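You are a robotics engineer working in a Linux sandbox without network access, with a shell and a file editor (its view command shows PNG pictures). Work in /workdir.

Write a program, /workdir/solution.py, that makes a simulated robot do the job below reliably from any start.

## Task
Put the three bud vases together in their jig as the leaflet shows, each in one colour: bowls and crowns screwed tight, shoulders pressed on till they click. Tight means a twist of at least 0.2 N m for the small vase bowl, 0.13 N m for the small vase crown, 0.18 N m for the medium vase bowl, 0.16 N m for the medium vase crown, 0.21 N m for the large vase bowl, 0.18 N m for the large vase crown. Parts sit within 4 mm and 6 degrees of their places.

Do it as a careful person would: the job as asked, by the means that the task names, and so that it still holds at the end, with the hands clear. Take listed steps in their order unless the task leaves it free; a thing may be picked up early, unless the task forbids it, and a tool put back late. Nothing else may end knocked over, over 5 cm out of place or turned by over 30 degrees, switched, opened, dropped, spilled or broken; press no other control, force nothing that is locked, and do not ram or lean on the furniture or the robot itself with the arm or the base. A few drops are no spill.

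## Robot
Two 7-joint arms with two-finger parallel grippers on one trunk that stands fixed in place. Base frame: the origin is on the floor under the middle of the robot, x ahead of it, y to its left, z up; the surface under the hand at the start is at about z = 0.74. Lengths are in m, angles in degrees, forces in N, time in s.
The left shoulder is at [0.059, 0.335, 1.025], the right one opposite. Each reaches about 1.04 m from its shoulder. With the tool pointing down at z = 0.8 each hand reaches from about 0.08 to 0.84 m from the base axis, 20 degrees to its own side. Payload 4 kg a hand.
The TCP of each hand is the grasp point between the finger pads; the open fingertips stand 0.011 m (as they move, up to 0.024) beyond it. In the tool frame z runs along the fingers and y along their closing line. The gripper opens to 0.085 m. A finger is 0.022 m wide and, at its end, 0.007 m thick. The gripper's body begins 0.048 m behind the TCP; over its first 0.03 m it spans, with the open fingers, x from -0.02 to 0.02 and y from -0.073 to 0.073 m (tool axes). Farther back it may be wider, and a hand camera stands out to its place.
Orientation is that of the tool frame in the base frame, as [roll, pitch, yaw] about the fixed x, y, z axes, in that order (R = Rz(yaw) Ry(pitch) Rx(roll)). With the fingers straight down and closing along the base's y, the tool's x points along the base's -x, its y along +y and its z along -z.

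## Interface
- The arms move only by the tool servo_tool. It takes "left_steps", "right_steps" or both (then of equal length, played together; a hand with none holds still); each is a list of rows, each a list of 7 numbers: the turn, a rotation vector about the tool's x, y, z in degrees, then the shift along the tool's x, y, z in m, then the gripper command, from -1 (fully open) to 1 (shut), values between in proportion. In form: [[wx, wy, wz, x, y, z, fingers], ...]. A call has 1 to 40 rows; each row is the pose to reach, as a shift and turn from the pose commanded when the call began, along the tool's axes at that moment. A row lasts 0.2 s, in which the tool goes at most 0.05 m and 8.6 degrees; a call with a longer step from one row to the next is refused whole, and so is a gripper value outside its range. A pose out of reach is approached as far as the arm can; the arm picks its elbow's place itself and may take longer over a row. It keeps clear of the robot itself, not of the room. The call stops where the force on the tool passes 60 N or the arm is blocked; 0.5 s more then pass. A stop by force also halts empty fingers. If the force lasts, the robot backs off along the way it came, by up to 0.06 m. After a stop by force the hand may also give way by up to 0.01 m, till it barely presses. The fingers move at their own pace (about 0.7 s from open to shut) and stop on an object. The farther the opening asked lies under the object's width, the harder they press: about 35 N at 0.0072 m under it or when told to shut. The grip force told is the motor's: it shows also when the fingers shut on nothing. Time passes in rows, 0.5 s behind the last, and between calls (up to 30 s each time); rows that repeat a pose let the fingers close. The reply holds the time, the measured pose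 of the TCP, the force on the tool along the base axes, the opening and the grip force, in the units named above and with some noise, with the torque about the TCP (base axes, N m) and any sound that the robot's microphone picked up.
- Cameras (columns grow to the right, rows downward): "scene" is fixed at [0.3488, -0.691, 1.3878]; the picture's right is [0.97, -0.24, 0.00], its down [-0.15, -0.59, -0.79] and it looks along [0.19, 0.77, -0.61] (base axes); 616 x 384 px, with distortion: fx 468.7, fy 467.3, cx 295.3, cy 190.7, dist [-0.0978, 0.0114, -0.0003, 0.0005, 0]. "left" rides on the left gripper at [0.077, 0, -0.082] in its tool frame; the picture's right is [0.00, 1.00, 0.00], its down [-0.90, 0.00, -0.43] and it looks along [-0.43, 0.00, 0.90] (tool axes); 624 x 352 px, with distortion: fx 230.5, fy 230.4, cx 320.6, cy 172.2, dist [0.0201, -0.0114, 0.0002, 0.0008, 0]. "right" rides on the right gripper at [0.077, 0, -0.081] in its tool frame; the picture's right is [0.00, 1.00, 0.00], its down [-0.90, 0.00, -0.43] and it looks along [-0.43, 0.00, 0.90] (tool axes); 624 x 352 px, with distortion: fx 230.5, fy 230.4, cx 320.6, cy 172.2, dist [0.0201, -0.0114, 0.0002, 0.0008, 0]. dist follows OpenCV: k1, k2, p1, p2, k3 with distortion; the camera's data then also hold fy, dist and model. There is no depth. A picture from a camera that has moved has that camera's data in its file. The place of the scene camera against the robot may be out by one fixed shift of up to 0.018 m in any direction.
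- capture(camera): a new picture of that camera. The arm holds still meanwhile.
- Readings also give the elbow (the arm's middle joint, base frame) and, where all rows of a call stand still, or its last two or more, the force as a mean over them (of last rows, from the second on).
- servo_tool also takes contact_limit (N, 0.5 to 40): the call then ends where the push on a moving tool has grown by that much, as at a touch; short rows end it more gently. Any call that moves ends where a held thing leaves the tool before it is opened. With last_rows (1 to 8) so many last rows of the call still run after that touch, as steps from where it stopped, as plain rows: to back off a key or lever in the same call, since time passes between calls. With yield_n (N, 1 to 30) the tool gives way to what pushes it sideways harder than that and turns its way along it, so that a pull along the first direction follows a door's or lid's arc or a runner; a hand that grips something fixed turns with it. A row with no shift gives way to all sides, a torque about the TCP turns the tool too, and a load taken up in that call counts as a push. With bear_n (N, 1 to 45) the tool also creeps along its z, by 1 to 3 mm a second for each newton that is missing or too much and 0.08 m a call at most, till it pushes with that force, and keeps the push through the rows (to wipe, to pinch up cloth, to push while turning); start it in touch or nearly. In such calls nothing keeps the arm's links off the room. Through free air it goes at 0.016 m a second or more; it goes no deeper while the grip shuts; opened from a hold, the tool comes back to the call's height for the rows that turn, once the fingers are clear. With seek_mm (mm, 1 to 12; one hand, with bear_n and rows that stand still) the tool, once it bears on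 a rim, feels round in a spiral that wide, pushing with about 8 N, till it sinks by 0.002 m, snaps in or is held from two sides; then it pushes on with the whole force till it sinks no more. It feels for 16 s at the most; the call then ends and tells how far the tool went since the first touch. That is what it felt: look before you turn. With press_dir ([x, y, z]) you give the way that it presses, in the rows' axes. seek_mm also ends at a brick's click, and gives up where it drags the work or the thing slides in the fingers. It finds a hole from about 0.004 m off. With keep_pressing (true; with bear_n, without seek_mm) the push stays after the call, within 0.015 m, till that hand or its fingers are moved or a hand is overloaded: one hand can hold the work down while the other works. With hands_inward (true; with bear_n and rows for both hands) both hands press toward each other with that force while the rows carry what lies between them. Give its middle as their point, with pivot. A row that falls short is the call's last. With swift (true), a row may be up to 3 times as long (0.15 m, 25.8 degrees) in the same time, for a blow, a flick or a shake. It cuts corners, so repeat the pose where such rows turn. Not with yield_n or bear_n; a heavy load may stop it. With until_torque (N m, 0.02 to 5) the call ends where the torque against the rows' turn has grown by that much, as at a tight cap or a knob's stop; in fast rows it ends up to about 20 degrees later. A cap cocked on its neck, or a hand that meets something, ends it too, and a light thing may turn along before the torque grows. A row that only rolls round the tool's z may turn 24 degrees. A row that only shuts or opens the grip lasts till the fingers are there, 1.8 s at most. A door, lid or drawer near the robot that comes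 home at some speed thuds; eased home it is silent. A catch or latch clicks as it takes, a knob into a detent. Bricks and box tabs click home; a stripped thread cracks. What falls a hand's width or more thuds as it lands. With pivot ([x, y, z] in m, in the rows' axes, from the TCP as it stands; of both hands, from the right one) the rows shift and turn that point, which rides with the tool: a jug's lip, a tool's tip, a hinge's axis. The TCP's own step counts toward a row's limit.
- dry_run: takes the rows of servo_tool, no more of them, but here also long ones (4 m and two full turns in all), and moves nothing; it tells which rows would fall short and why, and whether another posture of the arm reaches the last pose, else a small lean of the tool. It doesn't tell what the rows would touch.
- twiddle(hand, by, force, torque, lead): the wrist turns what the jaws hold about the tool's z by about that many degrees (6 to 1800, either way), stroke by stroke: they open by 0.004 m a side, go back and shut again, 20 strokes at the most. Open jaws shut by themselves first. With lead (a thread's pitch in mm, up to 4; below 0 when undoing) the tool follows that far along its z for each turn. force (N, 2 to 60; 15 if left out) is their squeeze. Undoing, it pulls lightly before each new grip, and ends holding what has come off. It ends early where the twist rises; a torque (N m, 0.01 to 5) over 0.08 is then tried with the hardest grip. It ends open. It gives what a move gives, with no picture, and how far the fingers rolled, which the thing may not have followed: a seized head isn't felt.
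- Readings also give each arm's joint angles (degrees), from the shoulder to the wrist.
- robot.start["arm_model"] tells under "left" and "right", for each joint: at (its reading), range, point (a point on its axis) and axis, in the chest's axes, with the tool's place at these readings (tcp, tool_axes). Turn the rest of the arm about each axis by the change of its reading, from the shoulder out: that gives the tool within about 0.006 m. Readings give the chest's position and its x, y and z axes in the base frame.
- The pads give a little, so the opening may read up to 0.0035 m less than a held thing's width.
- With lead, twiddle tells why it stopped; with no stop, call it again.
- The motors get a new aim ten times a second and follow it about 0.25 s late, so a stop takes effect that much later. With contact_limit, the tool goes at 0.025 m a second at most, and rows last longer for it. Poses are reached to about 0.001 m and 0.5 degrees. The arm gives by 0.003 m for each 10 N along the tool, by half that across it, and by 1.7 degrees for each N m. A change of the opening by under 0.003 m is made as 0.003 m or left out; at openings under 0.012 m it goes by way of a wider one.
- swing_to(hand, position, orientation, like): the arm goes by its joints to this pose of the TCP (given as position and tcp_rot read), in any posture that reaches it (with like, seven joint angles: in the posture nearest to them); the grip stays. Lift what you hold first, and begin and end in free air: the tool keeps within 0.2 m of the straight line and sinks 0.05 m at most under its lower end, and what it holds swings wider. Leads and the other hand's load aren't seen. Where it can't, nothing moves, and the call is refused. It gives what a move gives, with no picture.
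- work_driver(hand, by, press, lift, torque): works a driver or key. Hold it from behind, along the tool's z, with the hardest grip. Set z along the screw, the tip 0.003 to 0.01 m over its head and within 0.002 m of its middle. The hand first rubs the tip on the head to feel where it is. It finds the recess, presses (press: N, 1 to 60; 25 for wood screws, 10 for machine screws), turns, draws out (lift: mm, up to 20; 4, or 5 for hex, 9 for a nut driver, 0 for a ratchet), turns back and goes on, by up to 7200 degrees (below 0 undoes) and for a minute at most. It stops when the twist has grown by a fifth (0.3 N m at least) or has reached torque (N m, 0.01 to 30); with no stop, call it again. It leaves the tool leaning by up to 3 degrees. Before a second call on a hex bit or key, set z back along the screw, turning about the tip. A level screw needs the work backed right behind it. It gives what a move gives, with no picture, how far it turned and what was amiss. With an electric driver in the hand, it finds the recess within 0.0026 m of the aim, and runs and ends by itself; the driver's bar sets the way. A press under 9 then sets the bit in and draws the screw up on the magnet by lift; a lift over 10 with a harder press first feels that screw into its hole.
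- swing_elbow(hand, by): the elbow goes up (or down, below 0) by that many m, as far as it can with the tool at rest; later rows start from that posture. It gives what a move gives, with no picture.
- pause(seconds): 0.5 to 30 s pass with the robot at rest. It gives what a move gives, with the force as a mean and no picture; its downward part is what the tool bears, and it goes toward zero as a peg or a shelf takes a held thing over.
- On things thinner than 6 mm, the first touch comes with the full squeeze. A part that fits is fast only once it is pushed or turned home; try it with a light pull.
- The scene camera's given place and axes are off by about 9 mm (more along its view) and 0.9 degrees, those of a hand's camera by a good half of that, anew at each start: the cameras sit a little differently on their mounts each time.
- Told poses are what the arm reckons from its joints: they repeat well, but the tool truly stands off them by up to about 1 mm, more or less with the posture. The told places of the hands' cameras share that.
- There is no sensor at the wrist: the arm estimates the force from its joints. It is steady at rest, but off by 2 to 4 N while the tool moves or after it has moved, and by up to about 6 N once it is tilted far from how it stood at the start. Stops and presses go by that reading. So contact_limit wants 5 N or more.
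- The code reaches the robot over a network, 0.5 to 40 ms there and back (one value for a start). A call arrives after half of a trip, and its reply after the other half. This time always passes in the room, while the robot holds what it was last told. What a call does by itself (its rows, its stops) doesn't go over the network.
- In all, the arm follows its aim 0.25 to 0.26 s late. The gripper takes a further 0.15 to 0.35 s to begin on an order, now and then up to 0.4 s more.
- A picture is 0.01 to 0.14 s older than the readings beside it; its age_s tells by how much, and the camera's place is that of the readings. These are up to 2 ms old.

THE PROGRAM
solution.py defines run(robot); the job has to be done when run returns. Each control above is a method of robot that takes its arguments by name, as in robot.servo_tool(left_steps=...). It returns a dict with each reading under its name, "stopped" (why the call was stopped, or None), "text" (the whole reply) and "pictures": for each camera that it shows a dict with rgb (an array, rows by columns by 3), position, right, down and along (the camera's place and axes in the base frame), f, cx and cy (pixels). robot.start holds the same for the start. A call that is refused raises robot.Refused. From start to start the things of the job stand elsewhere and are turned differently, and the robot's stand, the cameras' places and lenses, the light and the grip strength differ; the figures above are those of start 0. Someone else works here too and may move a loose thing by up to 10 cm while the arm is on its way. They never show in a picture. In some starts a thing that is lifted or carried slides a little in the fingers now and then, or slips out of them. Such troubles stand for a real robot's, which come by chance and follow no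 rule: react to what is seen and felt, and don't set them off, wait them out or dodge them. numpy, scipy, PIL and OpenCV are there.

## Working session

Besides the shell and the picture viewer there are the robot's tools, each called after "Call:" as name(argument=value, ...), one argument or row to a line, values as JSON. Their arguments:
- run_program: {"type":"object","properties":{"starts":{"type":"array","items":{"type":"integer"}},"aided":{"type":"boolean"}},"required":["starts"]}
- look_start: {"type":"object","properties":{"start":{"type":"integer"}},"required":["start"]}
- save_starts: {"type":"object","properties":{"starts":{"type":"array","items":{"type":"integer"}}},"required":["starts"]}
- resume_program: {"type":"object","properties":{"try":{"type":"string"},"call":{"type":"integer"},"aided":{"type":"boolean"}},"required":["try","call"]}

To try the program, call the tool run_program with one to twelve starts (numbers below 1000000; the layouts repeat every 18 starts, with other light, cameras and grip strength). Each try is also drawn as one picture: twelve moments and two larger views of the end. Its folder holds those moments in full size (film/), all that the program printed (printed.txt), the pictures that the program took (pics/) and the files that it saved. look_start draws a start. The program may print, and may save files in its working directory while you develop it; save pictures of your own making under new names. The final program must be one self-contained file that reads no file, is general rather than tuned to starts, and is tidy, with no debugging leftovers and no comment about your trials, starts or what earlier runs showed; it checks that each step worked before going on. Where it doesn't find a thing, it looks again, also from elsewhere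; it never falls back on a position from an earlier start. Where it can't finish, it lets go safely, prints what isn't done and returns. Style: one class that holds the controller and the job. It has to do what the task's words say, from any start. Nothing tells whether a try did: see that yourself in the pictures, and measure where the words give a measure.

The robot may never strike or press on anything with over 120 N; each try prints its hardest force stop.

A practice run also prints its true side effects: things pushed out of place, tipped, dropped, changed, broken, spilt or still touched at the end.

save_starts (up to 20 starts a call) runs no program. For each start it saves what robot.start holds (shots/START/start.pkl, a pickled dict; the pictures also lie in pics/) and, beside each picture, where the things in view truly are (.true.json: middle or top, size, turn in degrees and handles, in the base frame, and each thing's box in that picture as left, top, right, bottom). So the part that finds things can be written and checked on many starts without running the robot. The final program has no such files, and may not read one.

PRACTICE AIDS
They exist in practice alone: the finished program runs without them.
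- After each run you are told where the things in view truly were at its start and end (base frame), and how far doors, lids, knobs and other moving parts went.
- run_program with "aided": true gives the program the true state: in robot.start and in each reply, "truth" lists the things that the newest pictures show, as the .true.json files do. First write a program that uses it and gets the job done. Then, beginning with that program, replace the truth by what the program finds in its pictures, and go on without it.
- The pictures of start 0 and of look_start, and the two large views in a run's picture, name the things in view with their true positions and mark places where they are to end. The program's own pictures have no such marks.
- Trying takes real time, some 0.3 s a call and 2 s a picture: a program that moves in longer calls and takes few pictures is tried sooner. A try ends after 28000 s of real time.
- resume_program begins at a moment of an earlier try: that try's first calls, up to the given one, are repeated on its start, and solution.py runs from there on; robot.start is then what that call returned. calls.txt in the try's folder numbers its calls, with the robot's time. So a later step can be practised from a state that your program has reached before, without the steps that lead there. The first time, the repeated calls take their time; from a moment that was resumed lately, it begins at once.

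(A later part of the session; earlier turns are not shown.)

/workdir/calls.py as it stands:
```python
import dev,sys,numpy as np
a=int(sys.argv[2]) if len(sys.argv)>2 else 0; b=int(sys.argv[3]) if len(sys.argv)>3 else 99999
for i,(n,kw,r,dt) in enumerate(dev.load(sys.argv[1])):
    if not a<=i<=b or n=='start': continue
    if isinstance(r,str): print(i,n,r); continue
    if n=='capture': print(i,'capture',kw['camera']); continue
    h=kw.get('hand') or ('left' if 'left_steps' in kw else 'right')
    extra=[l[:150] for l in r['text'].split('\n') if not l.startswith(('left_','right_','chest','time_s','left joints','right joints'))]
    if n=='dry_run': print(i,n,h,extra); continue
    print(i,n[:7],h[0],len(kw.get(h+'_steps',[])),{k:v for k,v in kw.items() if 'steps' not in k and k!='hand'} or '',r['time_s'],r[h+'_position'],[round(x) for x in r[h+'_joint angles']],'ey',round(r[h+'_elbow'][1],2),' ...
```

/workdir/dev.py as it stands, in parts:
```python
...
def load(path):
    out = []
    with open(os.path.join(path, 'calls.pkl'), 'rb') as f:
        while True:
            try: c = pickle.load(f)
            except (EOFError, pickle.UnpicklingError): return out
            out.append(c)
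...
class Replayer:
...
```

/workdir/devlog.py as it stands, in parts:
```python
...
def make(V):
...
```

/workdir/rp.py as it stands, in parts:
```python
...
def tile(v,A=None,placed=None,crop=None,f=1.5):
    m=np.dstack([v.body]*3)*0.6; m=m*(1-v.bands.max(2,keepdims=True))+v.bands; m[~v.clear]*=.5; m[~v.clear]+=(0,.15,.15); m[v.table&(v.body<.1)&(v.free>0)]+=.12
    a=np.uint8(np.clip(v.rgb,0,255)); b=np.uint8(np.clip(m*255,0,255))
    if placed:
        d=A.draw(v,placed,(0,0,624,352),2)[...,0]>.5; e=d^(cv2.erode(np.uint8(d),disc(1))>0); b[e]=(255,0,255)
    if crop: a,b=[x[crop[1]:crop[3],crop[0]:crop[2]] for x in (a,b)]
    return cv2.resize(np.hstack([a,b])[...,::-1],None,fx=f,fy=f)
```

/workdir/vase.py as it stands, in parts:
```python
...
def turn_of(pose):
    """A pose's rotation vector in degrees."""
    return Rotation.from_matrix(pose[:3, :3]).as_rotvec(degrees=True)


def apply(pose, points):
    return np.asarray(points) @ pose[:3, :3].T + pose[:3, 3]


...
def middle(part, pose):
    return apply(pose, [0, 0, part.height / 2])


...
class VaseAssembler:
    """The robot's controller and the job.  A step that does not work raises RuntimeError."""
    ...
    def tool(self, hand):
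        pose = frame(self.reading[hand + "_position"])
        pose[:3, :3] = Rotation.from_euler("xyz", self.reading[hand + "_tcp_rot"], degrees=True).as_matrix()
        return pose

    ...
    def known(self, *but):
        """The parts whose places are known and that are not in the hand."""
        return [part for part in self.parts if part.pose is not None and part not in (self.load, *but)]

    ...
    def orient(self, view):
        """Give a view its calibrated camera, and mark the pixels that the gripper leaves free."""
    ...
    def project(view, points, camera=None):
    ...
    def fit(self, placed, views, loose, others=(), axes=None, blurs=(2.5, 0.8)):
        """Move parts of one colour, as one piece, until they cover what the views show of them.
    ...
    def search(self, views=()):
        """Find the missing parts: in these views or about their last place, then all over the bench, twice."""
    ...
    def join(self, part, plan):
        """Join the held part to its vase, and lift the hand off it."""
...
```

```bash
cd /workdir && cat devlog.py mkdev.py dev.py rp.py t17.py lg.sh
```

```text
"""Development only: the assembler with a log that compares its beliefs with the truth (when aided)."""
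import time, traceback, numpy as np, dev
MAXT=2400
import os
TORTURE=os.path.exists("/workdir/TORTURE")
if TORTURE: MAXT=2900
class Cut(Exception): pass
def make(V):
    globals().update({k:v for k,v in vars(V).items() if not k.startswith('__')})
    def sh(p): return p.name.replace(' vase','')
    def r(x,n=1): return np.round(np.asarray(x,float),n).tolist()
    def extra(rep): return [l[:230].replace('(left hand)','').replace('(right hand)','').replace(': the force on the tool changed by as much as was asked',' touch').split('; the commanded')[0] for l in rep['text'].split('\n') if not l.startswith(('left_','right_','chest','time_s','left joints','right joints','stops so far','hardest'))]
    class L(V.VaseAssembler):
        def log(s,*a): print('%6.1f #%d'%(s.reading['time_s'],s.robot.n),*a,flush=True)
        def err(s,part,pose):
            t=s.robot.truth.get(part.name)
            if not t: return ''
            e='err%s tilt %s'%(r((middle(part,pose)-t['centre'])*1000),t.get('tilt'))
            if part.kind=='foot': e+=' dyaw %.1f'%((heading(pose[:3,0])-t['yaw']+30)%60-30)
            return e
        def fit(s,placed,*a,**k):
            s.last=super().fit(placed,*a,**k); return s.last
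        def recognise(s,views,*a):
            t=time.time(); m=s.missing(); old=[p.pose for p in s.parts]; super().recognise(views,*a)
            s.log('recognise',len(views),'views %.0fs'%(time.time()-t),'missing',[sh(p) for p in s.missing()],'moved',[sh(p) for p,o in zip(s.parts,old) if o is not None and p.pose is not None and np.linalg.norm(o[:3,3]-p.pose[:3,3])>.004])
            if len(m)<5:
                for p in m:
                    if p.pose is not None: s.log('   found',sh(p),r(p.pose[:3,3],3),'tilt %.0f'%tilt_of(p.pose),s.err(p,p.pose))
            else: s.log('   jig',r(s.jig['left'][:2,3],4),r(s.jig['right'][:2,3],4),'wall %.3f'%s.wall,'tilted',[sh(p) for p in s.known() if tilt_of(p.pose)>1])
        def confirm(s,part,view):
            s.last=(None,None)
            try: d=super().confirm(part,view)
            except RuntimeError: s.log('   confirm LOST',s.last[1]); raise
            s.log('   confirm %.2f'%(s.last[1] or 0),r(d[:2]*1000),s.err(part,part.pose),'w %.4f'%view.width); return d
        def pick(s,part,plan):
            s.log('PICK',sh(part),plan.hand,r(plan.tool[:3,3],3),'yaw %.0f roll %.0f pitch %.0f->%.0f'%(wrap(yaw_of(plan.tool)),roll_of(plan.tool),pitch_of(plan.tool),plan.pitch),'w',plan.width,'to',r(plan.goal[:2,3],2) if hasattr(plan,'goal') else 'seat')
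            s.rng=getattr(s,'rng',None) or np.random.default_rng(int(s.robot.start['left_position'][0]*1e4))
            bend=None
            if TORTURE and plan.yaw is not None and not hasattr(part,'slid'):
                part.slid=1
                if s.rng.random()<.55:
                    d=s.rng.choice([0,0,1,2])*GRIP_DEPTH[part.kind]/3500; th=s.rng.choice([-7,-4,4,7]) if d==0 else s.rng.choice([0,0,-4,4])
                    bend=frame([0,0,-d],[0,th,0]); plan.tool=plan.tool@bend; s.log('   SLIDE %.1f mm %d deg'%(d*1000,th))
            ok=super().pick(part,plan)
            if ok and bend is not None: part.held=bend@part.held; part.tested=1
            return ok
        def measure(s,hand,vase,views):
            l=super().measure(hand,vase,views); s.log('   measure %.2f'%l,r(s.play[vase[0].size][:2]*1000),s.err(vase[-1],vase[-1].pose),'| held',s.err(s.load,s.tool(hand)@s.load.held)); return l
        def seated(s,part,views):
            s.ls=[]; t=super().seated(part,views)
            if s.ls: s.log('   seated',sh(part),t,r(s.ls,2))
            return t
        def likeness(s,*a):
            l=super().likeness(*a); s.ls=getattr(s,'ls',[])[-3:]+[l]; return l
        def plan_moving(s,part,*a):
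            t=time.process_time(); p=super().plan_moving(part,*a); t=time.process_time()-t
            if t>2 or not p: s.log('   plan_moving',sh(part),bool(p),'%.1fs'%t)
            return p
        def servo(s,hand,poses,**o):
            part=s.load
            if TORTURE and part and not o and len(poses)>=6 and not getattr(part,'tested',0) and getattr(s,'offering',0):
                s.rng=getattr(s,'rng',None) or np.random.default_rng(int(s.robot.start['left_position'][0]*1e4))
                if not hasattr(part,'when'): part.when=0 if s.rng.random()>.5 else 1+(s.rng.random()<.4)
                part.when-=1
                if part.when<=0: part.tested=1
                if part.when==0:
                    k=s.rng.integers(3,len(poses)-1); back=np.linalg.inv(s.tool(hand))
                    rows=[[*map(float,turn_of(back@p)),*map(float,(back@p)[:3,3]),1. if i<k-2 else max(-1.,1-2*(part.width+.012)/OPEN)] for i,p in enumerate(poses[:k+1])]
                    s.reading=s.robot.servo_tool(**{hand+'_steps':rows}); s.load=None; s.opening[hand]=min(OPEN,part.width+.012)
                    s.log('   DROP',sh(part),'row',k,'of',len(poses),'rel',r((s.tool(hand)@part.held)[:3,3]-s.jig[hand][:3,3],3),extra(s.reading))
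                    part.pose=frame([*s.tool(hand)[:2,3],TABLE]); raise s.lose(part,'was dropped (test)')
            try: return super().servo(hand,poses,**o)
            finally:
                e=[x[:60] if 'as much as was asked' in x else x for x in extra(s.reading)]; near=part is not None and np.linalg.norm((s.tool(hand)@part.held-s.seat(part,hand))[:2,3])<.01
                if (o and (near or e)) or e or 'bear_n' in o: s.log('   servo',o,'gap %.1f'%(s.gap(hand,part)) if near else 'z %.4f'%s.tool(hand)[2,3],'F',s.reading[hand+'_force'],e)
                if hand=='left': s.tight=min(getattr(s,'tight',1),s.wall-s.reading['left_elbow'][1])
        def offer(s,*a):
            s.offering=1
            try: return super().offer(*a)
            finally: s.offering=0
        def screw(s,hand,part):
            super().screw(hand,part)
            if 0 and (part.kind,part.size) in (('bowl',0),('crown',2)):
                o=s.opening[hand]; s.grip(hand,0); t=s.tool(hand); q=[s.reading[hand+'_torque'][2]]
                for i in range(1,7): s.servo(hand,[t@frame(turn=[0,0,-1.5*i])]*2); q.append(s.reading[hand+'_torque'][2])
                s.log('   UNDO torque',q); s.grip(hand,o); s.twiddle(hand,part,200); s.grip(hand,o)
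        def twiddle(s,hand,part,by):
            t=super().twiddle(hand,part,by); s.log('   twiddle',by,extra(s.reading)); return t
        def sweep(s,*a):
            s.sweeps=getattr(s,'sweeps',0)+1
            if s.sweeps>8: raise Cut('too many sweeps')
            return super().sweep(*a)
        def advance(s,part):
            part.tries=getattr(part,'tries',0)+1
            if s.reading['time_s']>MAXT or part.tries>11: raise Cut('cut off')
            return super().advance(part)
        def square_up(s,hand):
            q=s.angles(hand); super().square_up(hand)
            if (q!=s.angles(hand)).any(): s.log('   square_up',hand,r(q,0),r(s.angles(hand),0),extra(s.reading))
    return L
def main(robot,V):
    robot=dev.Recorder(robot); t=time.time(); A=make(V)(robot)
    try: A.run()
    except Cut as e: print('stopped: DEV',e)
    except Exception: traceback.print_exc(); print(traceback.format_exc())
    A.log('END real %.0fs cpu %.0fs elbow-wall %.3f'%(time.time()-t,time.process_time(),getattr(A,'tight',1)),{k:(v[0],round(v[1])) for k,v in robot.spent.items()})
"""solution.py = the program plus (dev only) a log that goes to log.txt"""
import sys
exec(open('build.py').read())
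s=open('vase.py').read()
if 'final' not in sys.argv:
    s=s[:s.index('def run(robot):')]+'''def run(robot):
    import sys, contextlib; sys.path.insert(0, '/workdir'); import devlog
    with open('log.txt', 'w') as f, contextlib.redirect_stdout(f):
        devlog.main(robot, SimpleNamespace(**globals()))
    print(''.join(l for l in open('log.txt') if l.startswith(('stopped', 'not joined', 'all three')) or 'END' in l or 'Error' in l))
'''
open('solution.py','w').write(s)
"""Development helpers: record every call, and replay a recording offline."""
import pickle, time, traceback, numpy as np, cv2, glob, json, os
class Recorder:
    def __init__(s, robot):
        s._r = robot; s.start = robot.start; s.Refused = robot.Refused; s.truth = {}; s.n = 0; s.twiddles = []
        s.f = open('calls.pkl', 'wb'); s._log('start', {}, robot.start, 0); s.spent = {}
    def _log(s, name, kw, rep, dt):
        d = rep
        if isinstance(rep, dict):
            d = dict(rep)
            d['pictures'] = {k: {**p, 'rgb': cv2.imencode('.png', p['rgb'])[1]} for k, p in rep.get('pictures', {}).items()}
            for t in rep.get('truth', []): s.truth[t['name']] = t
        pickle.dump((name, kw, d, dt), s.f); s.f.flush()
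    def __getattr__(s, name):
        f = getattr(s._r, name)
        def g(**kw):
            t = time.time(); s.n += 1
            try: rep = f(**kw)
            except s.Refused as e:
                s._log(name, kw, 'REFUSED ' + str(e), 0); raise
            dt = time.time() - t; a = s.spent.setdefault(name, [0, 0]); a[0] += 1; a[1] += dt
            if name == 'twiddle': s.twiddles.append(rep)
            s._log(name, kw, rep, dt); return rep
        return g
def load(path):
    out = []
    with open(os.path.join(path, 'calls.pkl'), 'rb') as f:
        while True:
            try: c = pickle.load(f)
            except (EOFError, pickle.UnpicklingError): return out
            out.append(c)
def unpack(rep):
    d = dict(rep); d['pictures'] = {k: {**p, 'rgb': cv2.imdecode(p['rgb'], 1)} for k, p in rep['pictures'].items()}; return d
class Diverged(BaseException): pass
class Replayer:
    class Refused(Exception): pass
        s.calls = load(path); s.n = 0; s.truth = {}; s.twiddles = []; s.spent = {}; s.start = s._get(s.calls[0][2])
    def _get(s, rep):
        for t in rep.get('truth', []): s.truth[t['name']] = t
        return unpack(rep)
    def __getattr__(s, name):
        def g(**kw):
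            s.n += 1
            if s.n >= len(s.calls) or s.calls[s.n][0] != name: raise Diverged(f'{s.n} {name}')
            rep = s.calls[s.n][2]
            if isinstance(rep, str): raise s.Refused(rep)
            if name == 'twiddle': s.twiddles.append(rep)
            return s._get(rep)
        return g
"""replay a run offline; collects views. usage: from rp import *; A,views=replay(run, until_call)"""
import vase,dev,devlog,contextlib,io,sys
from vase import *
np.set_printoptions(precision=3,suppress=True,linewidth=170)
def replay(run,until=10**9,quiet=True):
    R=dev.Replayer(run); R.calls=R.calls[:until+1]; L=devlog.make(vase); views={}
    class K(L):
        def look(s,h):
            v=super().look(h); views[R.n]=v; v.truth=dict(R.truth); return v
    A=K(R)
    try:
        with contextlib.redirect_stdout(io.StringIO() if quiet else sys.stdout): A.run()
    except dev.Diverged as e: print('diverged',e)
    return A,views
def tile(v,A=None,placed=None,crop=None,f=1.5):
    m=np.dstack([v.body]*3)*0.6; m=m*(1-v.bands.max(2,keepdims=True))+v.bands; m[~v.clear]*=.5; m[~v.clear]+=(0,.15,.15); m[v.table&(v.body<.1)&(v.free>0)]+=.12
    a=np.uint8(np.clip(v.rgb,0,255)); b=np.uint8(np.clip(m*255,0,255))
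    if placed:
        d=A.draw(v,placed,(0,0,624,352),2)[...,0]>.5; e=d^(cv2.erode(np.uint8(d),disc(1))>0); b[e]=(255,0,255)
    if crop: a,b=[x[crop[1]:crop[3],crop[0]:crop[2]] for x in (a,b)]
    return cv2.resize(np.hstack([a,b])[...,::-1],None,fx=f,fy=f)
"""collect (state, call) samples of measure/seated/confirm from a replay -> v/smp_<run>.pkl"""
from rp import *
import pickle,copy
run=sys.argv[1]; R=dev.Replayer('runs/'+run); L=devlog.make(vase); out=[]
def lite(v): return SimpleNamespace(hand=v.hand,told=v.told,lens=v.lens,tool=v.tool,width=v.width,load=[(A.parts.index(p),q) for p,q in v.load])
class K(L):
    def keep(s,what,part,views,hand=None):
        out.append(dict(what=what,n=R.n,i=s.parts.index(part),hand=hand,views=[lite(v) for v in views],jig=dict(s.jig),mount=dict(s.mount),ground=s.ground,play=s.play.copy(),poses=[p.pose for p in s.parts],load=s.load and s.parts.index(s.load),truth=R.truth.get(part.name)))
    def measure(s,hand,vase,views): s.keep('measure',vase[-1],views,hand); return super().measure(hand,vase,views)
    def confirm(s,part,view): s.keep('confirm',part,[view]); return super().confirm(part,view)
    def seated(s,part,views):
        if not out or out[-1]['n']!=R.n or out[-1]['i']!=s.parts.index(part): s.keep('seated',part,s.nearest(views,middle(part,s.seat(part))))
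        return super().seated(part,views)
A=K(R)
try:
    with contextlib.redirect_stdout(io.StringIO()): A.run()
except (dev.Diverged,devlog.Cut) as e: print('diverged',e)
pickle.dump((R.start,out),open(f'v/smp_{run}.pkl','wb')); print(run,R.n,len(out))
grep -v "confirm 0.[6-9]\|square_up" $1/log.txt | cut -c1-${2:-200} | sed "s/{'contact_limit': \([0-9]\)}/cl\1/; s/stopped in row//; s/the left tool went since the first touch//; s/the right tool went since the first touch//"
```

```bash
cd /workdir && for f in runs/01[5678]_start*/log.txt runs/02[0-4]_start*/log.txt; do python3 - "$f" <<'E'
import sys,re
f=sys.argv[1]; n=0; out=[]; last=''
for l in open(f):
    if 'PICK' in l: last=l.split('PICK')[1][:22]
    m=re.search(r'held err\[(.*?)\] tilt (\d+)',l)
    if m:
        n+=1; e=[float(x) for x in m.group(1).split(',')]; t=int(m.group(2))
        if t>=3 or abs(e[2])>1.5 or max(abs(e[0]),abs(e[1]))>2.2: out.append((last,e,t))
    if 'slipped' in l: out.append(l.strip()[9:45])
print(f.split('/')[1],n,out)
E
done
```

```text
015_start0 0 []
015_start13 0 []
015_start3 0 ['the small vase foot slipped out of t', 'the small vase stem slipped out of t']
016_start0 0 []
016_start1 0 ['the medium vase foot slipped out of ', 'the large vase stem slipped out of t']
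016_start12 0 []
016_start13 0 []
016_start3 0 ['the large vase crown slipped out of ']
016_start5 0 []
017_start1 13 [(' large stem right [0.5', [-1.4, -0.3, -0.6], 4), (' medium bowl right [0.', [-0.8, -2.4, 1.0], 6), 'the medium vase bowl slipped out of ']
017_start5 12 []
018_start11 12 []
018_start12 12 []
018_start14 12 []
018_start16 12 []
022_start10 12 [(' small stem right [0.5', [0.7, 1.6, 3.8], 0)]
022_start15 12 []
022_start8 12 ['the medium vase bowl slipped out of ', 'the small vase shoulder slipped out ', 'the small vase shoulder slipped out ', 'the large vase crown slipped out of ']
022_start9 0 []
024_start107 2 []
024_start110 0 ['the small vase foot slipped out of t']
024_start112 12 [(' large stem right [0.3', [-0.6, 0.7, 0.0], 180), (' large bowl right [0.5', [-2.3, 0.3, -0.3], 0)]
024_start117 12 []
```

```bash
cd /workdir && ./lg.sh runs/025_start113 150 | grep -v "seated\|recognise\|twiddle\|joined\|bear_n': 5\|cl6 z" | head -90; ls runs/025_start111 runs/025_start111/film; python3 calls.py runs/025_start111 600 608 | cut -c1-400
```

```text
  83.8 #49    jig [0.612, 0.0801] [0.6115, 0.0801] wall 0.676 tilted ['small stem']
  83.8 #49 PICK small foot left [0.527, 0.133, 0.8] yaw -23 roll -0 pitch 0->0 w 0.005 to seat
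  83.8 #49    SLIDE 0.0 mm 7 deg
 125.2 #65    servo cl6 gap 4.4 F [-1.4, 0.1, -1.0] [' 7  touch']
 142.3 #66    servo {'bear_n': 10, 'seek_mm': 3} gap 3.4 F [-3.2, -5.1, 7.9] [': [0.0006, 0.0003, -0.0011]']
setback: the small vase foot does not go into its place
 152.1 #71 PICK small foot left [0.49, 0.159, 0.8] yaw -22 roll -0 pitch 0->0 w 0.005 to seat
 153.7 #73 PICK small foot left [0.483, 0.162, 0.8] yaw 8 roll -0 pitch 0->0 w 0.005 to seat
 175.8 #91    servo cl6 gap 0.0 F [-1.8, -0.5, -0.1] [' 9  touch']
 178.9 #93 PICK medium foot left [0.769, 0.275, 0.805] yaw -5 roll -0 pitch 0->0 w 0.006 to seat
 198.2 #105    servo cl6 gap 0.0 F [-1.2, 0.4, 2.6] [' 8  touch']
 201.0 #107 PICK large foot left [0.514, 0.269, 0.81] yaw -8 roll -0 pitch 0->0 w 0.008 to seat
 217.2 #119    DROP large foot row 15 of 22 rel [-0.073, -0.029, 0.041] []
setback: the large vase foot was dropped (test)
 231.2 #125    found large foot [0.532, 0.074, 0.748] tilt 15 err[-0.2, 0.3, -0.7] tilt 15 dyaw 1.0
 258.2 #131    found large foot [0.531, 0.074, 0.747] tilt 15 err[-0.2, 0.4, -0.9] tilt 15 dyaw -0.5
 258.2 #131 PICK large foot left [0.517, 0.074, 0.816] yaw -1 roll -0 pitch -0->-15 w 0.008 to [0.47, 0.12]
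 283.1 #145 PICK large foot left [0.47, 0.119, 0.81] yaw -28 roll -0 pitch 0->0 w 0.008 to seat
 304.6 #162    servo cl6 gap 0.2 F [-2.5, 0.7, -1.1] [' 9  touch']
 330.2 #173    found small stem [0.643, -0.089, 0.74] tilt 0 err[-0.1, -0.4, -0.4] tilt 0
 330.2 #173 PICK small stem right [0.64, -0.096, 0.77] yaw 63 roll -0 pitch 0->0 w 0.02 to [0.48, -0.08]
 355.6 #187 PICK small stem left [0.49, -0.081, 0.767] yaw -24 roll -0 pitch 0->0 w 0.02 to seat
 355.6 #187    SLIDE 3.4 mm -4 deg
 380.8 #201    measure 0.78 [-0.3, -0.5] err[-0.3, -0.4, -0.6] tilt 0 dyaw -1.0 | held err[-1.5, 0.1, 3.1] tilt 4
 387.4 #205    servo cl6 gap 3.6 F [-1.0, 0.5, 1.8] [' 15  touch']
 390.2 #207 PICK medium stem left [0.505, 0.415, 0.769] yaw 10 roll -0 pitch 0->0 w 0.02 to seat
 410.3 #221    DROP medium stem row 4 of 6 rel [0.0, 0.0, 0.087] ['heard: thud']
setback: the medium vase stem was dropped (test)
 424.3 #227    found medium stem [0.419, 0.085, 0.747] tilt 74 err[-0.2, -0.3, 0.4] tilt 105
 443.9 #233    found medium stem [0.419, 0.085, 0.747] tilt 76 err[-0.6, -0.3, 0.2] tilt 105
 443.9 #233 PICK medium stem left [0.432, 0.082, 0.768] yaw -14 roll -0 pitch -10->60 w 0.02 to [0.4, 0.07]
 469.2 #247 PICK medium stem left [0.413, 0.08, 0.769] yaw -16 roll -0 pitch 0->0 w 0.02 to seat
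 471.8 #248    servo {} z 0.8458 F [0.8, 2.0, -0.5] ["left hand out of reach, approached as far as the arm can: row 8 (row 8: the arm would meet the r
 471.8 #249    servo {} z 0.8458 F [0.8, 2.0, -0.5] ["left hand out of reach, approached as far as the arm can: row 8 (row 8: the arm would meet the r
setback: row 1 steps farther than a row can; nothing moved
 471.8 #249 PICK medium stem left [0.413, 0.08, 0.769] yaw 14 roll -0 pitch 0->0 w 0.02 to seat
 488.1 #261    measure 0.84 [0.3, 0.1] err[0.3, 0.2, -0.6] tilt 0 dyaw 1.0 | held err[0.2, 0.2, -0.4] tilt 180
 494.6 #264    servo cl6 gap 0.2 F [-1.6, 0.5, 1.9] [' 19  touch']
 500.4 #267 PICK large stem left [0.491, 0.03, 0.771] yaw -35 roll -0 pitch 0->0 w 0.021 to seat
 514.9 #279    DROP large stem row 4 of 9 rel [-0.083, -0.084, 0.063] []
setback: the large vase stem was dropped (test)
 528.9 #285    found large stem [0.512, 0.014, 0.74] tilt 0 err[-0.1, 0.4, 0.0] tilt 0
 528.9 #285 PICK large stem left [0.512, 0.014, 0.771] yaw -25 roll -0 pitch 0->0 w 0.021 to seat
 546.3 #297    measure 0.84 [0.2, 0.1] err[0.2, 0.2, -0.2] tilt 0 dyaw 1.0 | held err[-0.3, -0.3, -0.4] tilt 2
 555.3 #302    servo cl6 gap -0.2 F [-1.4, 0.0, 1.3] [' 22  touch']
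 558.2 #304 PICK small bowl left [0.41, -0.121, 0.78] yaw -52 roll -0 pitch 0->0 w 0.044 to seat
 558.2 #304    SLIDE 0.0 mm 7 deg
 578.2 #319    measure 0.81 [0.8, -0.3] err[-0.2, -0.2, 0.3] tilt 0 | held err[3.0, 0.2, 0.2] tilt 7
 583.9 #324    servo cl6 gap 3.9 F [-0.5, -1.4, 1.3] [' 6  touch']
setback: the small vase bowl does not go into its place
 593.7 #328 PICK small bowl left [0.49, 0.18, 0.78] yaw -20 roll -0 pitch 0->0 w 0.044 to seat
 595.3 #330 PICK small bowl left [0.485, 0.182, 0.78] yaw -50 roll -0 pitch 0->0 w 0.044 to seat
 610.0 #342    servo {} z 0.8609 F [-0.7, -1.5, -1.3] [' 11 : the held thing left the tool']
setback: the small vase bowl slipped out of the fingers
 625.6 #349    found small bowl [0.547, 0.179, 0.748] tilt 62 err[-1.0, 0.4, 0.2] tilt 59
 643.6 #355    found small bowl [0.548, 0.178, 0.748] tilt 61 err[-0.9, 0.3, 0.1] tilt 59
 643.6 #355 PICK small bowl left [0.533, 0.154, 0.776] yaw -93 roll 26 pitch -6->51 w 0.044 to [0.48, 0.17]
 665.4 #367    servo {} z 0.8056 F [0.8, 0.0, -0.9] [' 5 : the held thing left the tool']
setback: the small vase bowl slipped out of the fingers
 679.8 #374    found small bowl [0.54, 0.169, 0.748] tilt 61 err[0.5, -0.2, 0.1] tilt 59
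 697.6 #380    found small bowl [0.54, 0.169, 0.748] tilt 61 err[0.7, -0.2, 0.1] tilt 59
 697.6 #380 PICK small bowl left [0.514, 0.157, 0.773] yaw 24 roll -0 pitch 20->-35 w 0.044 to [0.49, 0.15]
 720.1 #392 PICK small bowl left [0.49, 0.16, 0.78] yaw -22 roll -0 pitch 0->0 w 0.044 to seat
 736.1 #405    measure 0.80 [0.5, -0.2] err[-0.4, -0.2, 0.3] tilt 0 | held err[0.6, -0.3, 0.2] tilt 0
 739.4 #407    servo cl6 gap -0.1 F [-0.3, 0.6, 1.8] [' 8  touch']
 846.3 #412 PICK medium bowl right [0.767, -0.272, 0.783] yaw 5 roll -0 pitch 10->10 w 0.052 to [0.49, -0.1]
 872.3 #424 PICK medium bowl left [0.49, -0.1, 0.783] yaw -45 roll -0 pitch 0->0 w 0.052 to seat
 872.3 #424    SLIDE 2.6 mm 4 deg
 897.2 #439    measure 0.83 [0.0, 0.3] err[0.1, -0.7, -0.0] tilt 180 | held err[2.3, -0.5, 2.6] tilt 4
 899.7 #441    servo cl6 gap 5.7 F [-1.3, 0.4, 0.5] [' 4  touch']
setback: the medium vase bowl does not go into its place
 909.4 #445 PICK medium bowl left [0.49, 0.08, 0.783] yaw -31 roll -0 pitch 0->0 w 0.052 to seat
 926.2 #460    measure 0.83 [-0.0, 0.2] err[0.0, -0.8, -0.0] tilt 180 | held err[0.3, -0.2, 0.5] tilt 0
 932.1 #465    servo cl6 gap 0.3 F [-0.6, -1.9, 1.0] [' 7  touch']
1025.7 #470 PICK large bowl right [0.7, -0.169, 0.786] yaw 15 roll -0 pitch 0->0 w 0.06 to seat
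1051.8 #486    measure 0.82 [0.4, 0.2] err[-0.1, 0.2, -0.3] tilt 0 | held err[-0.1, -0.7, 0.3] tilt 0
1057.7 #491    servo cl6 gap -0.3 F [-0.2, -1.4, 0.5] [' 6  touch']
1159.2 #496 PICK small shoulder right [0.962, -0.17, 0.763] yaw 21 roll -0 pitch 60->60 w 0.042 to [0.48, 0.06]
1186.3 #507 PICK small shoulder left [0.489, 0.06, 0.764] yaw -73 roll -0 pitch 0->0 w 0.043 to seat
1186.3 #507    SLIDE 1.1 mm -4 deg
1216.0 #524    measure 0.91 [0.2, 0.3] err[0.2, 0.4, 0.1] tilt 0 | held err[-0.4, -0.3, 1.5] tilt 3
1218.8 #526    servo cl6 gap 1.1 F [-1.1, -0.8, 2.2] [' 5  touch']
1229.7 #533    servo {'bear_n': 28} z 0.8914 F [-6.7, 0.6, 28.1] ['heard: snap']
1234.6 #537 PICK medium shoulder left [0.731, 0.145, 0.763] yaw -26 roll -0 pitch 0->0 w 0.051 to seat
1234.6 #537    SLIDE 1.1 mm 4 deg
1253.6 #552    measure 0.91 [-0.1, -0.5] err[-0.1, 0.6, -0.0] tilt 0 | held err[0.5, -0.5, 1.0] tilt 4
1259.3 #557    servo cl6 gap 1.5 F [-0.9, -1.8, 2.4] [' 6  touch']
setback: the medium vase shoulder does not go into its place
1270.4 #561 PICK medium shoulder left [0.49, 0.08, 0.763] yaw -61 roll -0 pitch 0->0 w 0.051 to seat
1288.7 #576    measure 0.90 [-0.8, -0.2] err[-0.7, -0.1, -0.0] tilt 0 | held err[1.8, -0.7, 0.9] tilt 0
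runs/025_start111:
calls.pkl
calls.txt
film
film.png
log.txt
pics
printed.txt
solution.py

runs/025_start111/film:
00_0s.png
01_54s.png
02_104s.png
03_184s.png
04_297s.png
05_419s.png
06_779s.png
07_1054s.png
08_1300s.png
09_1615s.png
10_1924s.png
11_2427s.png
600 servo_t l 2  1328.5 [0.513, 0.1302, 0.9107] [27, 32, 5, 89, -3, 59, -21] ey 0.23 w 0.0361 Fz -0.8 
601 servo_t l 2  1329.4 [0.5119, 0.1307, 0.9115] [27, 32, 5, 88, -2, 60, -22] ey 0.23 w 0.0361 Fz -1.0 
602 servo_t l 2  1330.3 [0.5119, 0.1308, 0.9116] [27, 32, 5, 89, -3, 59, -21] ey 0.23 w 0.0361 Fz -1.2 
603 servo_t l 9 {'contact_limit': 6} 1332.0 [0.5123, 0.1305, 0.9061] [27, 32, 5, 89, -3, 58, -21] ey 0.23 w 0.0361 Fz 1.3 ["stopped in row 6 (left hand): the force on the tool changed by as much as was asked; the commanded pose now lies on the row's line, as far along as th"]
604 servo_t l 8  1334.1 [0.5118, 0.1309, 0.9273] [27, 31, 5, 88, -3, 62, -21] ey 0.24 w 0.0361 Fz -1.1 
605 servo_t l 14  1336.5 [0.4445, 0.1273, 0.8749] [28, 28, 0, 105, 1, 45, -11] ey 0.24 w 0.0328 Fz -0.7 ['stops so far: 1, the hardest at 80 N', 'stopped in row 10 (left hand): the force on the tool passed its limit at 80 N (the readings are from after the stop); the commanded pose is now the me']
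606 servo_t l 8  1338.3 [0.4221, 0.1249, 0.8769] [28, 25, -2, 110, 2, 43, -8] ey 0.25 w 0.0148 Fz 4.6 ['heard: thud', 'stops so far: 2, the hardest at 80 N', 'stopped in row 4 (left hand): the force on the tool passed its limit at 74 N (the readings are from after the stop); the commanded pose is now the mea']
607 servo_t l 3  1340.3 [0.4223, 0.1245, 0.8764] [29, 25, -2, 110, 2, 42, -9] ey 0.25 w 0.0269 Fz 1.9 ['stops so far: 2, the hardest at 80 N']
608 servo_t l 20  1344.9 [0.3985, 0.1091, 0.9202] [18, 23, -30, 108, 26, 53, 83] ey 0.29 w 0.0851 Fz 0.1 ['stops so far: 2, the hardest at 80 N']
```

```bash
cd /workdir
cat > t27.py <<'E'
"""collect in-hand samples from a replay -> v/hand_<run>.pkl"""
from rp import *
import pickle
run=sys.argv[1]; R=dev.Replayer('runs/'+run); L=devlog.make(vase); out=[]
def lite(v): return SimpleNamespace(hand=v.hand,told=v.told,lens={**v.lens,'rgb':cv2.imencode('.png',v.lens['rgb'])[1]},tool=v.tool,width=v.width,load=[(A.parts.index(p),q) for p,q in v.load],truth=v.truth,n=v.n)
class K(L):
    def look(s,h):
        v=super().look(h); v.truth=dict(R.truth); v.n=R.n; s.recent=getattr(s,'recent',[])[-3:]+[v]
        if getattr(s,'offering',0): out[-1]['views'].append(lite(v))
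        return v
    def offer(s,part,plan):
        out.append(dict(n=R.n,i=s.parts.index(part),hand=plan.hand,held=part.held.copy(),views=[lite(s.recent[-1])],jig=dict(s.jig),mount=dict(s.mount),ground=s.ground,play=s.play.copy(),poses=[p.pose for p in s.parts]))
        return super().offer(part,plan)
A=K(R)
try:
    with contextlib.redirect_stdout(io.StringIO()): A.run()
except (dev.Diverged,devlog.Cut) as e: print('diverged',e)
pickle.dump((R.start,out),open(f'v/hand_{run}.pkl','wb')); print(run,R.n,len(out))
E
(timeout 560 python3 t27.py 025_start113 & timeout 560 python3 t27.py 025_start109; wait)
```

```text
025_start109 903 26
025_start113 954 26
```

```bash
cd /workdir && (timeout 560 python3 t27.py 025_start111 & timeout 560 python3 t27.py 025_start108; wait); cat > hl.py <<'E'
"""loader of in-hand samples"""
from rp import *
import pickle
def samples(run):
    start,out=pickle.load(open(f'v/hand_{run}.pkl','rb'))
    A=VaseAssembler(SimpleNamespace(start=start,Refused=KeyError))
    for o in out:
        A.jig,A.mount,A.ground,A.play=o['jig'],o['mount'],o['ground'],o['play']
        for p,q in zip(A.parts,o['poses']): p.pose=q
        part=A.parts[o['i']]; part.held=o['held']; A.load=part; vs=[]
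        for v in o['views']:
            v=SimpleNamespace(**vars(v)); v.lens={**v.lens,'rgb':cv2.imdecode(v.lens['rgb'],1)}; v.load=[(A.parts[i],q) for i,q in v.load]; A.orient(v); vs.append(v)
        yield A,o,part,vs
E
cat > t28.py <<'E'
from hl import *
rows=[]; seen=set()
for A,o,part,vs in samples('025_start113'):
    if len(vs)<2 or (part.kind in seen): continue
    seen.add(part.kind)
    rows.append(np.hstack([tile(v,A,[(part,v.tool@part.held)],(230,110,410,330),1.3) for v in vs[:3]]))
cv2.imwrite('v/hand.png',np.vstack(rows))
E
python3 t28.py
```

```text
diverged too many sweeps
025_start108 466 11
```

View /workdir/v/hand.png

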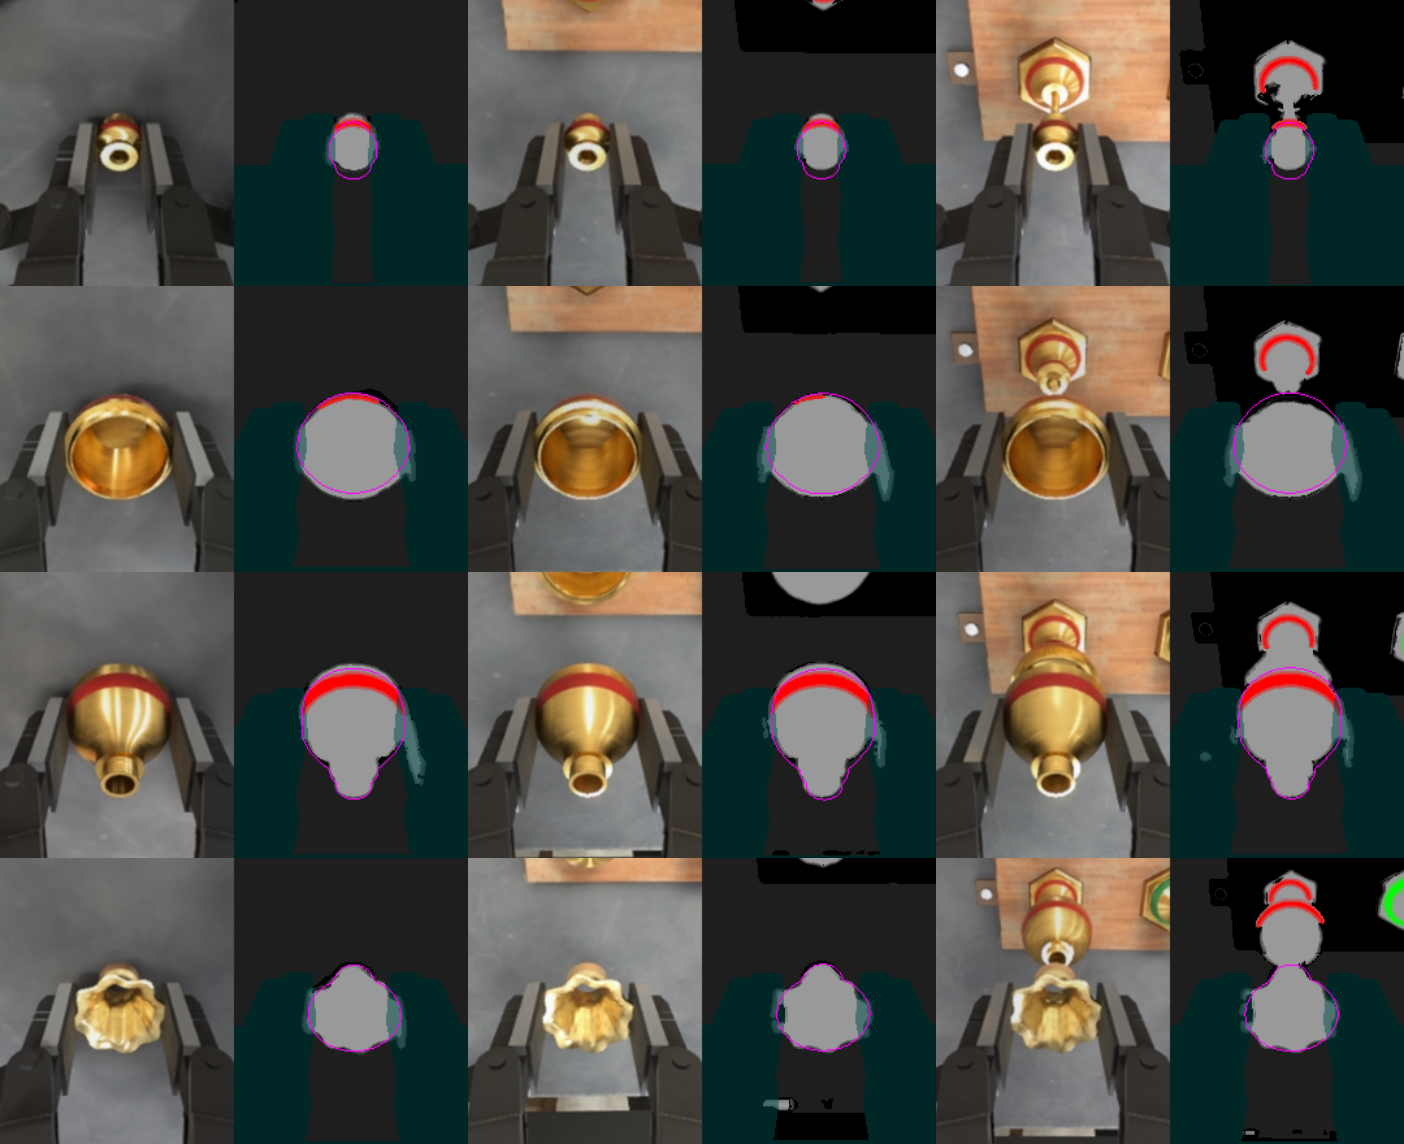

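```bash
cd /workdir && ls v/hand_*; cat > t28.py <<'E'
from hl import *
def est(A,part,v):
    pose=v.tool@part.held
    m,l=A.fit([(part,pose)],[v],[5,0,5,0,10,0],[p for p in A.known()],v.tool,(1.5,0.8))
    d=np.linalg.inv(v.tool)@m@v.tool
    c=middle(part,part.held)
    px=A.project(v,apply(m@pose,[[0,0,0],[0,0,part.height]]))-A.project(v,apply(pose,[[0,0,0],[0,0,part.height]]))
    return np.r_[((apply(d,c)-c)*1000)[[0,2]],turn_of(d)[1],px[:,1],l or 0]
for run in sys.argv[1:]:
  for A,o,part,vs in samples(run):
    if len(vs)<2: continue
    t=vs[1].truth[part.name]; e=(np.linalg.inv(vs[1].tool)[:3,:3]@(t['centre']-middle(part,vs[1].tool@part.held)))*1000
    E=[est(A,part,v) for v in vs[:3]]
    f=lambda x:' '.join('%5.1f'%a for a in x)
    print('%-16s'%part.name.replace(' vase',''),'true',f(e[[0,2]]),'%3d'%t['tilt'],'| base',f(E[0][:5]),'%.2f'%E[0][5],'| aside-base',f((E[1]-E[0])[:5]),'%.2f'%E[1][5],'| over-base',f((E[-1]-E[0])[3:5]))
E
python3 t28.py 025_start113 025_start109
```

```text
v/hand_025_start108.pkl
v/hand_025_start109.pkl
v/hand_025_start113.pkl
small stem       true   1.7   3.4   4 | base   2.1   2.6   4.8  -6.7  -5.5 0.90 | aside-base  -1.7   2.4  -0.4   0.2  -0.5 0.90 | over-base   2.9  -1.9
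medium stem      true  -0.1   0.5   1 | base  -0.0  -0.1  -1.8   0.6  -0.4 0.91 | aside-base  -1.2   2.2   0.6  -0.7  -1.1 0.91 | over-base  -0.7  -1.1
medium stem      true  -0.4   0.3 180 | base  -2.4   3.1  -1.8   0.8  -1.1 0.90 | aside-base   0.8  -1.0   0.6  -0.3   0.3 0.90 | over-base   2.4  -0.5
large stem       true  -0.1  -0.3   1 | base   0.8  -1.2  -1.2   0.4  -0.0 0.91 | aside-base  -0.4   1.3   1.2  -1.1  -0.8 0.91 | over-base   3.6  -2.0
small bowl       true  -3.0   0.2   7 | base  -0.3  -2.6  -2.7   3.8   2.9 0.96 | aside-base  -2.7   3.4  -3.3   1.9  -2.3 0.96 | over-base   6.3  -0.7
small bowl       true  -0.9  -0.3   0 | base   0.7  -0.2   2.8  -1.8   0.5 0.95 | aside-base  -0.0  -0.5  -0.2   0.6   0.7 0.95 | over-base   5.0  -0.8
medium bowl      true  -2.5   2.4   4 | base  -0.8   1.5  -2.4   0.9  -2.1 0.96 | aside-base  -3.4   3.5  -3.4   3.1  -1.4 0.96 | over-base   1.1   0.1
medium bowl      true  -0.1   0.1   0 | base   1.3  -1.0   3.6  -2.6   1.2 0.95 | aside-base  -3.0   3.5  -6.2   4.0  -3.4 0.95 | over-base   5.3  -3.5
large bowl       true  -0.6  -0.1   0 | base   4.1  -4.3   6.1  -5.1   2.6 0.94 | aside-base  -1.2   1.2  -1.4   1.4  -0.5 0.94 | over-base   1.5  -0.7
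small shoulder   true   0.2   1.0   3 | base   0.5   1.1   5.8  -4.7   0.1 0.94 | aside-base  -0.1   0.8  -0.5  -0.4  -1.5 0.93 | over-base   0.4  -0.2
medium shoulder  true  -0.2   1.2   4 | base  -0.1   0.8  -2.9   0.9  -3.8 0.95 | aside-base   0.4  -0.0  -1.0   0.0  -1.4 0.95 | over-base  -0.2  -2.1
medium shoulder  true  -1.5   0.9   0 | base  -0.1   0.1   0.2  -0.1   0.0 0.95 | aside-base  -1.2   0.9   1.2   0.2   1.0 0.94 | over-base   1.3   0.9
large shoulder   true  -0.5  -0.2   0 | base   0.1  -0.2   1.2  -0.6   1.2 0.95 | aside-base  -0.2   0.2  -0.3   0.3  -0.3 0.95 | over-base   0.3  -0.3
large shoulder   true  -0.1  -0.1   0 | base   0.0  -0.1   0.2  -0.1   0.2 0.95 | aside-base   0.1  -0.0   1.0  -0.7   0.6 0.95 | over-base  -0.4  -0.2
small crown      true  -0.2   0.0   1 | base  -1.5   1.9  -1.5   0.9  -0.6 0.95 | aside-base  -0.3   0.1   1.0   0.0   0.7 0.94 | over-base  -0.3   0.3
medium crown     true  -0.8  -0.2   1 | base   0.0   0.1   1.5  -0.6   0.5 0.93 | aside-base  -0.5   0.3   0.9   0.2   0.8 0.92 | over-base   4.4  -0.8
large crown      true   0.1  -0.2   1 | base  -2.3   2.8  -2.0   1.5  -0.7 0.94 | aside-base   3.5  -3.8   4.9  -3.4   1.4 0.91 | over-base  -0.8   1.0
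small stem       true   0.4  -0.4 180 | base   0.4  -0.6  -1.4   0.4  -0.2 0.88 | aside-base   0.6  -0.2   0.8  -0.8  -0.4 0.89 | over-base   3.3  -1.4
medium stem      true  -0.7   1.7   0 | base  -0.5   2.3  -0.8  -1.4  -2.7 0.88 | aside-base  -0.9   0.6   0.4   0.6   0.7 0.91 | over-base   2.1  -0.7
large stem       true   1.0   1.6   4 | base   1.7   1.1   3.1  -4.2  -2.9 0.87 | aside-base  -0.4   1.9   1.2  -1.4  -1.3 0.89 | over-base   2.7  -1.6
small bowl       true  -0.2  -0.5   0 | base   1.2  -1.0   2.8  -1.8   0.7 0.95 | aside-base   0.1   0.0   0.1  -0.2  -0.1 0.95 | over-base  -0.2  -0.1
small bowl       true  -0.5  -0.7   1 | base  -1.2   1.4  -1.1   0.8  -0.5 0.95 | aside-base   0.9  -0.9   1.9  -1.2   0.6 0.95 | over-base   4.5   0.7
medium bowl      true  -3.8   0.3   7 | base  -2.6  -0.3  -3.9   5.1   2.1 0.96 | aside-base  -2.2   2.9  -2.7   1.6  -1.9 0.96 | over-base   0.0  -0.9
medium bowl      true  -0.8  -0.3   0 | base   1.6  -1.5   3.4  -2.4   1.1 0.95 | aside-base  -3.1   3.5  -5.9   3.8  -2.7 0.96 | over-base   4.3  -2.1
large bowl       true  -3.1   4.8   4 | base   1.8   1.5   2.5  -4.6  -3.4 0.94 | aside-base  -6.0   4.8  -6.3   6.8  -0.6 0.98 | over-base   5.5  -0.1
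large bowl       true  -0.9   0.0   0 | base   4.6  -4.9   6.3  -5.2   3.0 0.94 | aside-base  -1.9   2.2  -2.3   1.9  -1.3 0.94 | over-base   2.7  -1.9
small shoulder   true  -0.8   0.4   0 | base   0.4  -0.7  -0.1   0.1   0.4 0.94 | aside-base  -0.4   0.1   0.5   0.2   0.7 0.94 | over-base   0.2   0.7
small shoulder   true  -0.6   0.5   1 | base  -0.1   0.1   1.4  -0.6   0.7 0.95 | aside-base  -0.0  -0.2   0.0   0.2   0.4 0.94 | over-base  -0.1   0.8
medium shoulder  true  -0.8   2.5   0 | base  -0.2   2.6   0.8  -2.9  -4.8 0.95 | aside-base   0.1   0.2   0.1  -0.5  -0.7 0.95 | over-base  -1.1  -1.2
medium shoulder  true  -0.4   0.9   0 | base  -0.2   0.3   0.7  -0.4   0.2 0.95 | aside-base  -0.5   0.6   0.0   0.0  -0.4 0.95 | over-base  -1.4  -0.7
large shoulder   true  -0.3  -0.4   0 | base  -1.1   1.8   3.7  -2.3   0.6 0.92 | aside-base   0.5  -0.7  -2.0   1.1  -0.8 0.94 | over-base   1.1  -0.8
large shoulder   true  -0.7  -0.4   0 | base  -0.5   0.7   0.5  -0.3  -0.3 0.94 | aside-base   0.6  -1.2   0.0   0.3   1.5 0.95 | over-base  -0.3  -0.6
small crown      true  -3.5  -0.9   7 | base  -2.7  -0.8  -7.2   6.4   2.3 0.94 | aside-base  -2.0   2.2  -0.2   0.7   0.2 0.94 | over-base  -1.5   0.7
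small crown      true  -0.7  -0.5   0 | base  -0.7   1.0   0.4  -0.0   0.0 0.94 | aside-base   0.5  -0.5   0.9  -0.6   0.1 0.94 | over-base  -0.7   0.3
medium crown     true  -0.7  -0.5   1 | base   0.1  -0.3  -0.4   0.2  -0.0 0.88 | aside-base   0.8  -0.8   2.9  -1.4   0.8 0.92 | over-base   2.3  -0.1
large crown      true  -1.7  -0.4   4 | base  -3.8   1.9  -5.5   5.3   0.9 0.93 | aside-base   2.4  -2.0   2.1  -2.1  -0.2 0.92 | over-base  -2.2   1.6
large crown      true  -0.2  -0.5   0 | base  -2.8   3.3  -2.8   2.1  -0.9 0.94 | aside-base   4.3  -3.8   4.6  -4.2   0.1 0.92 | over-base  -0.2  -0.4
```

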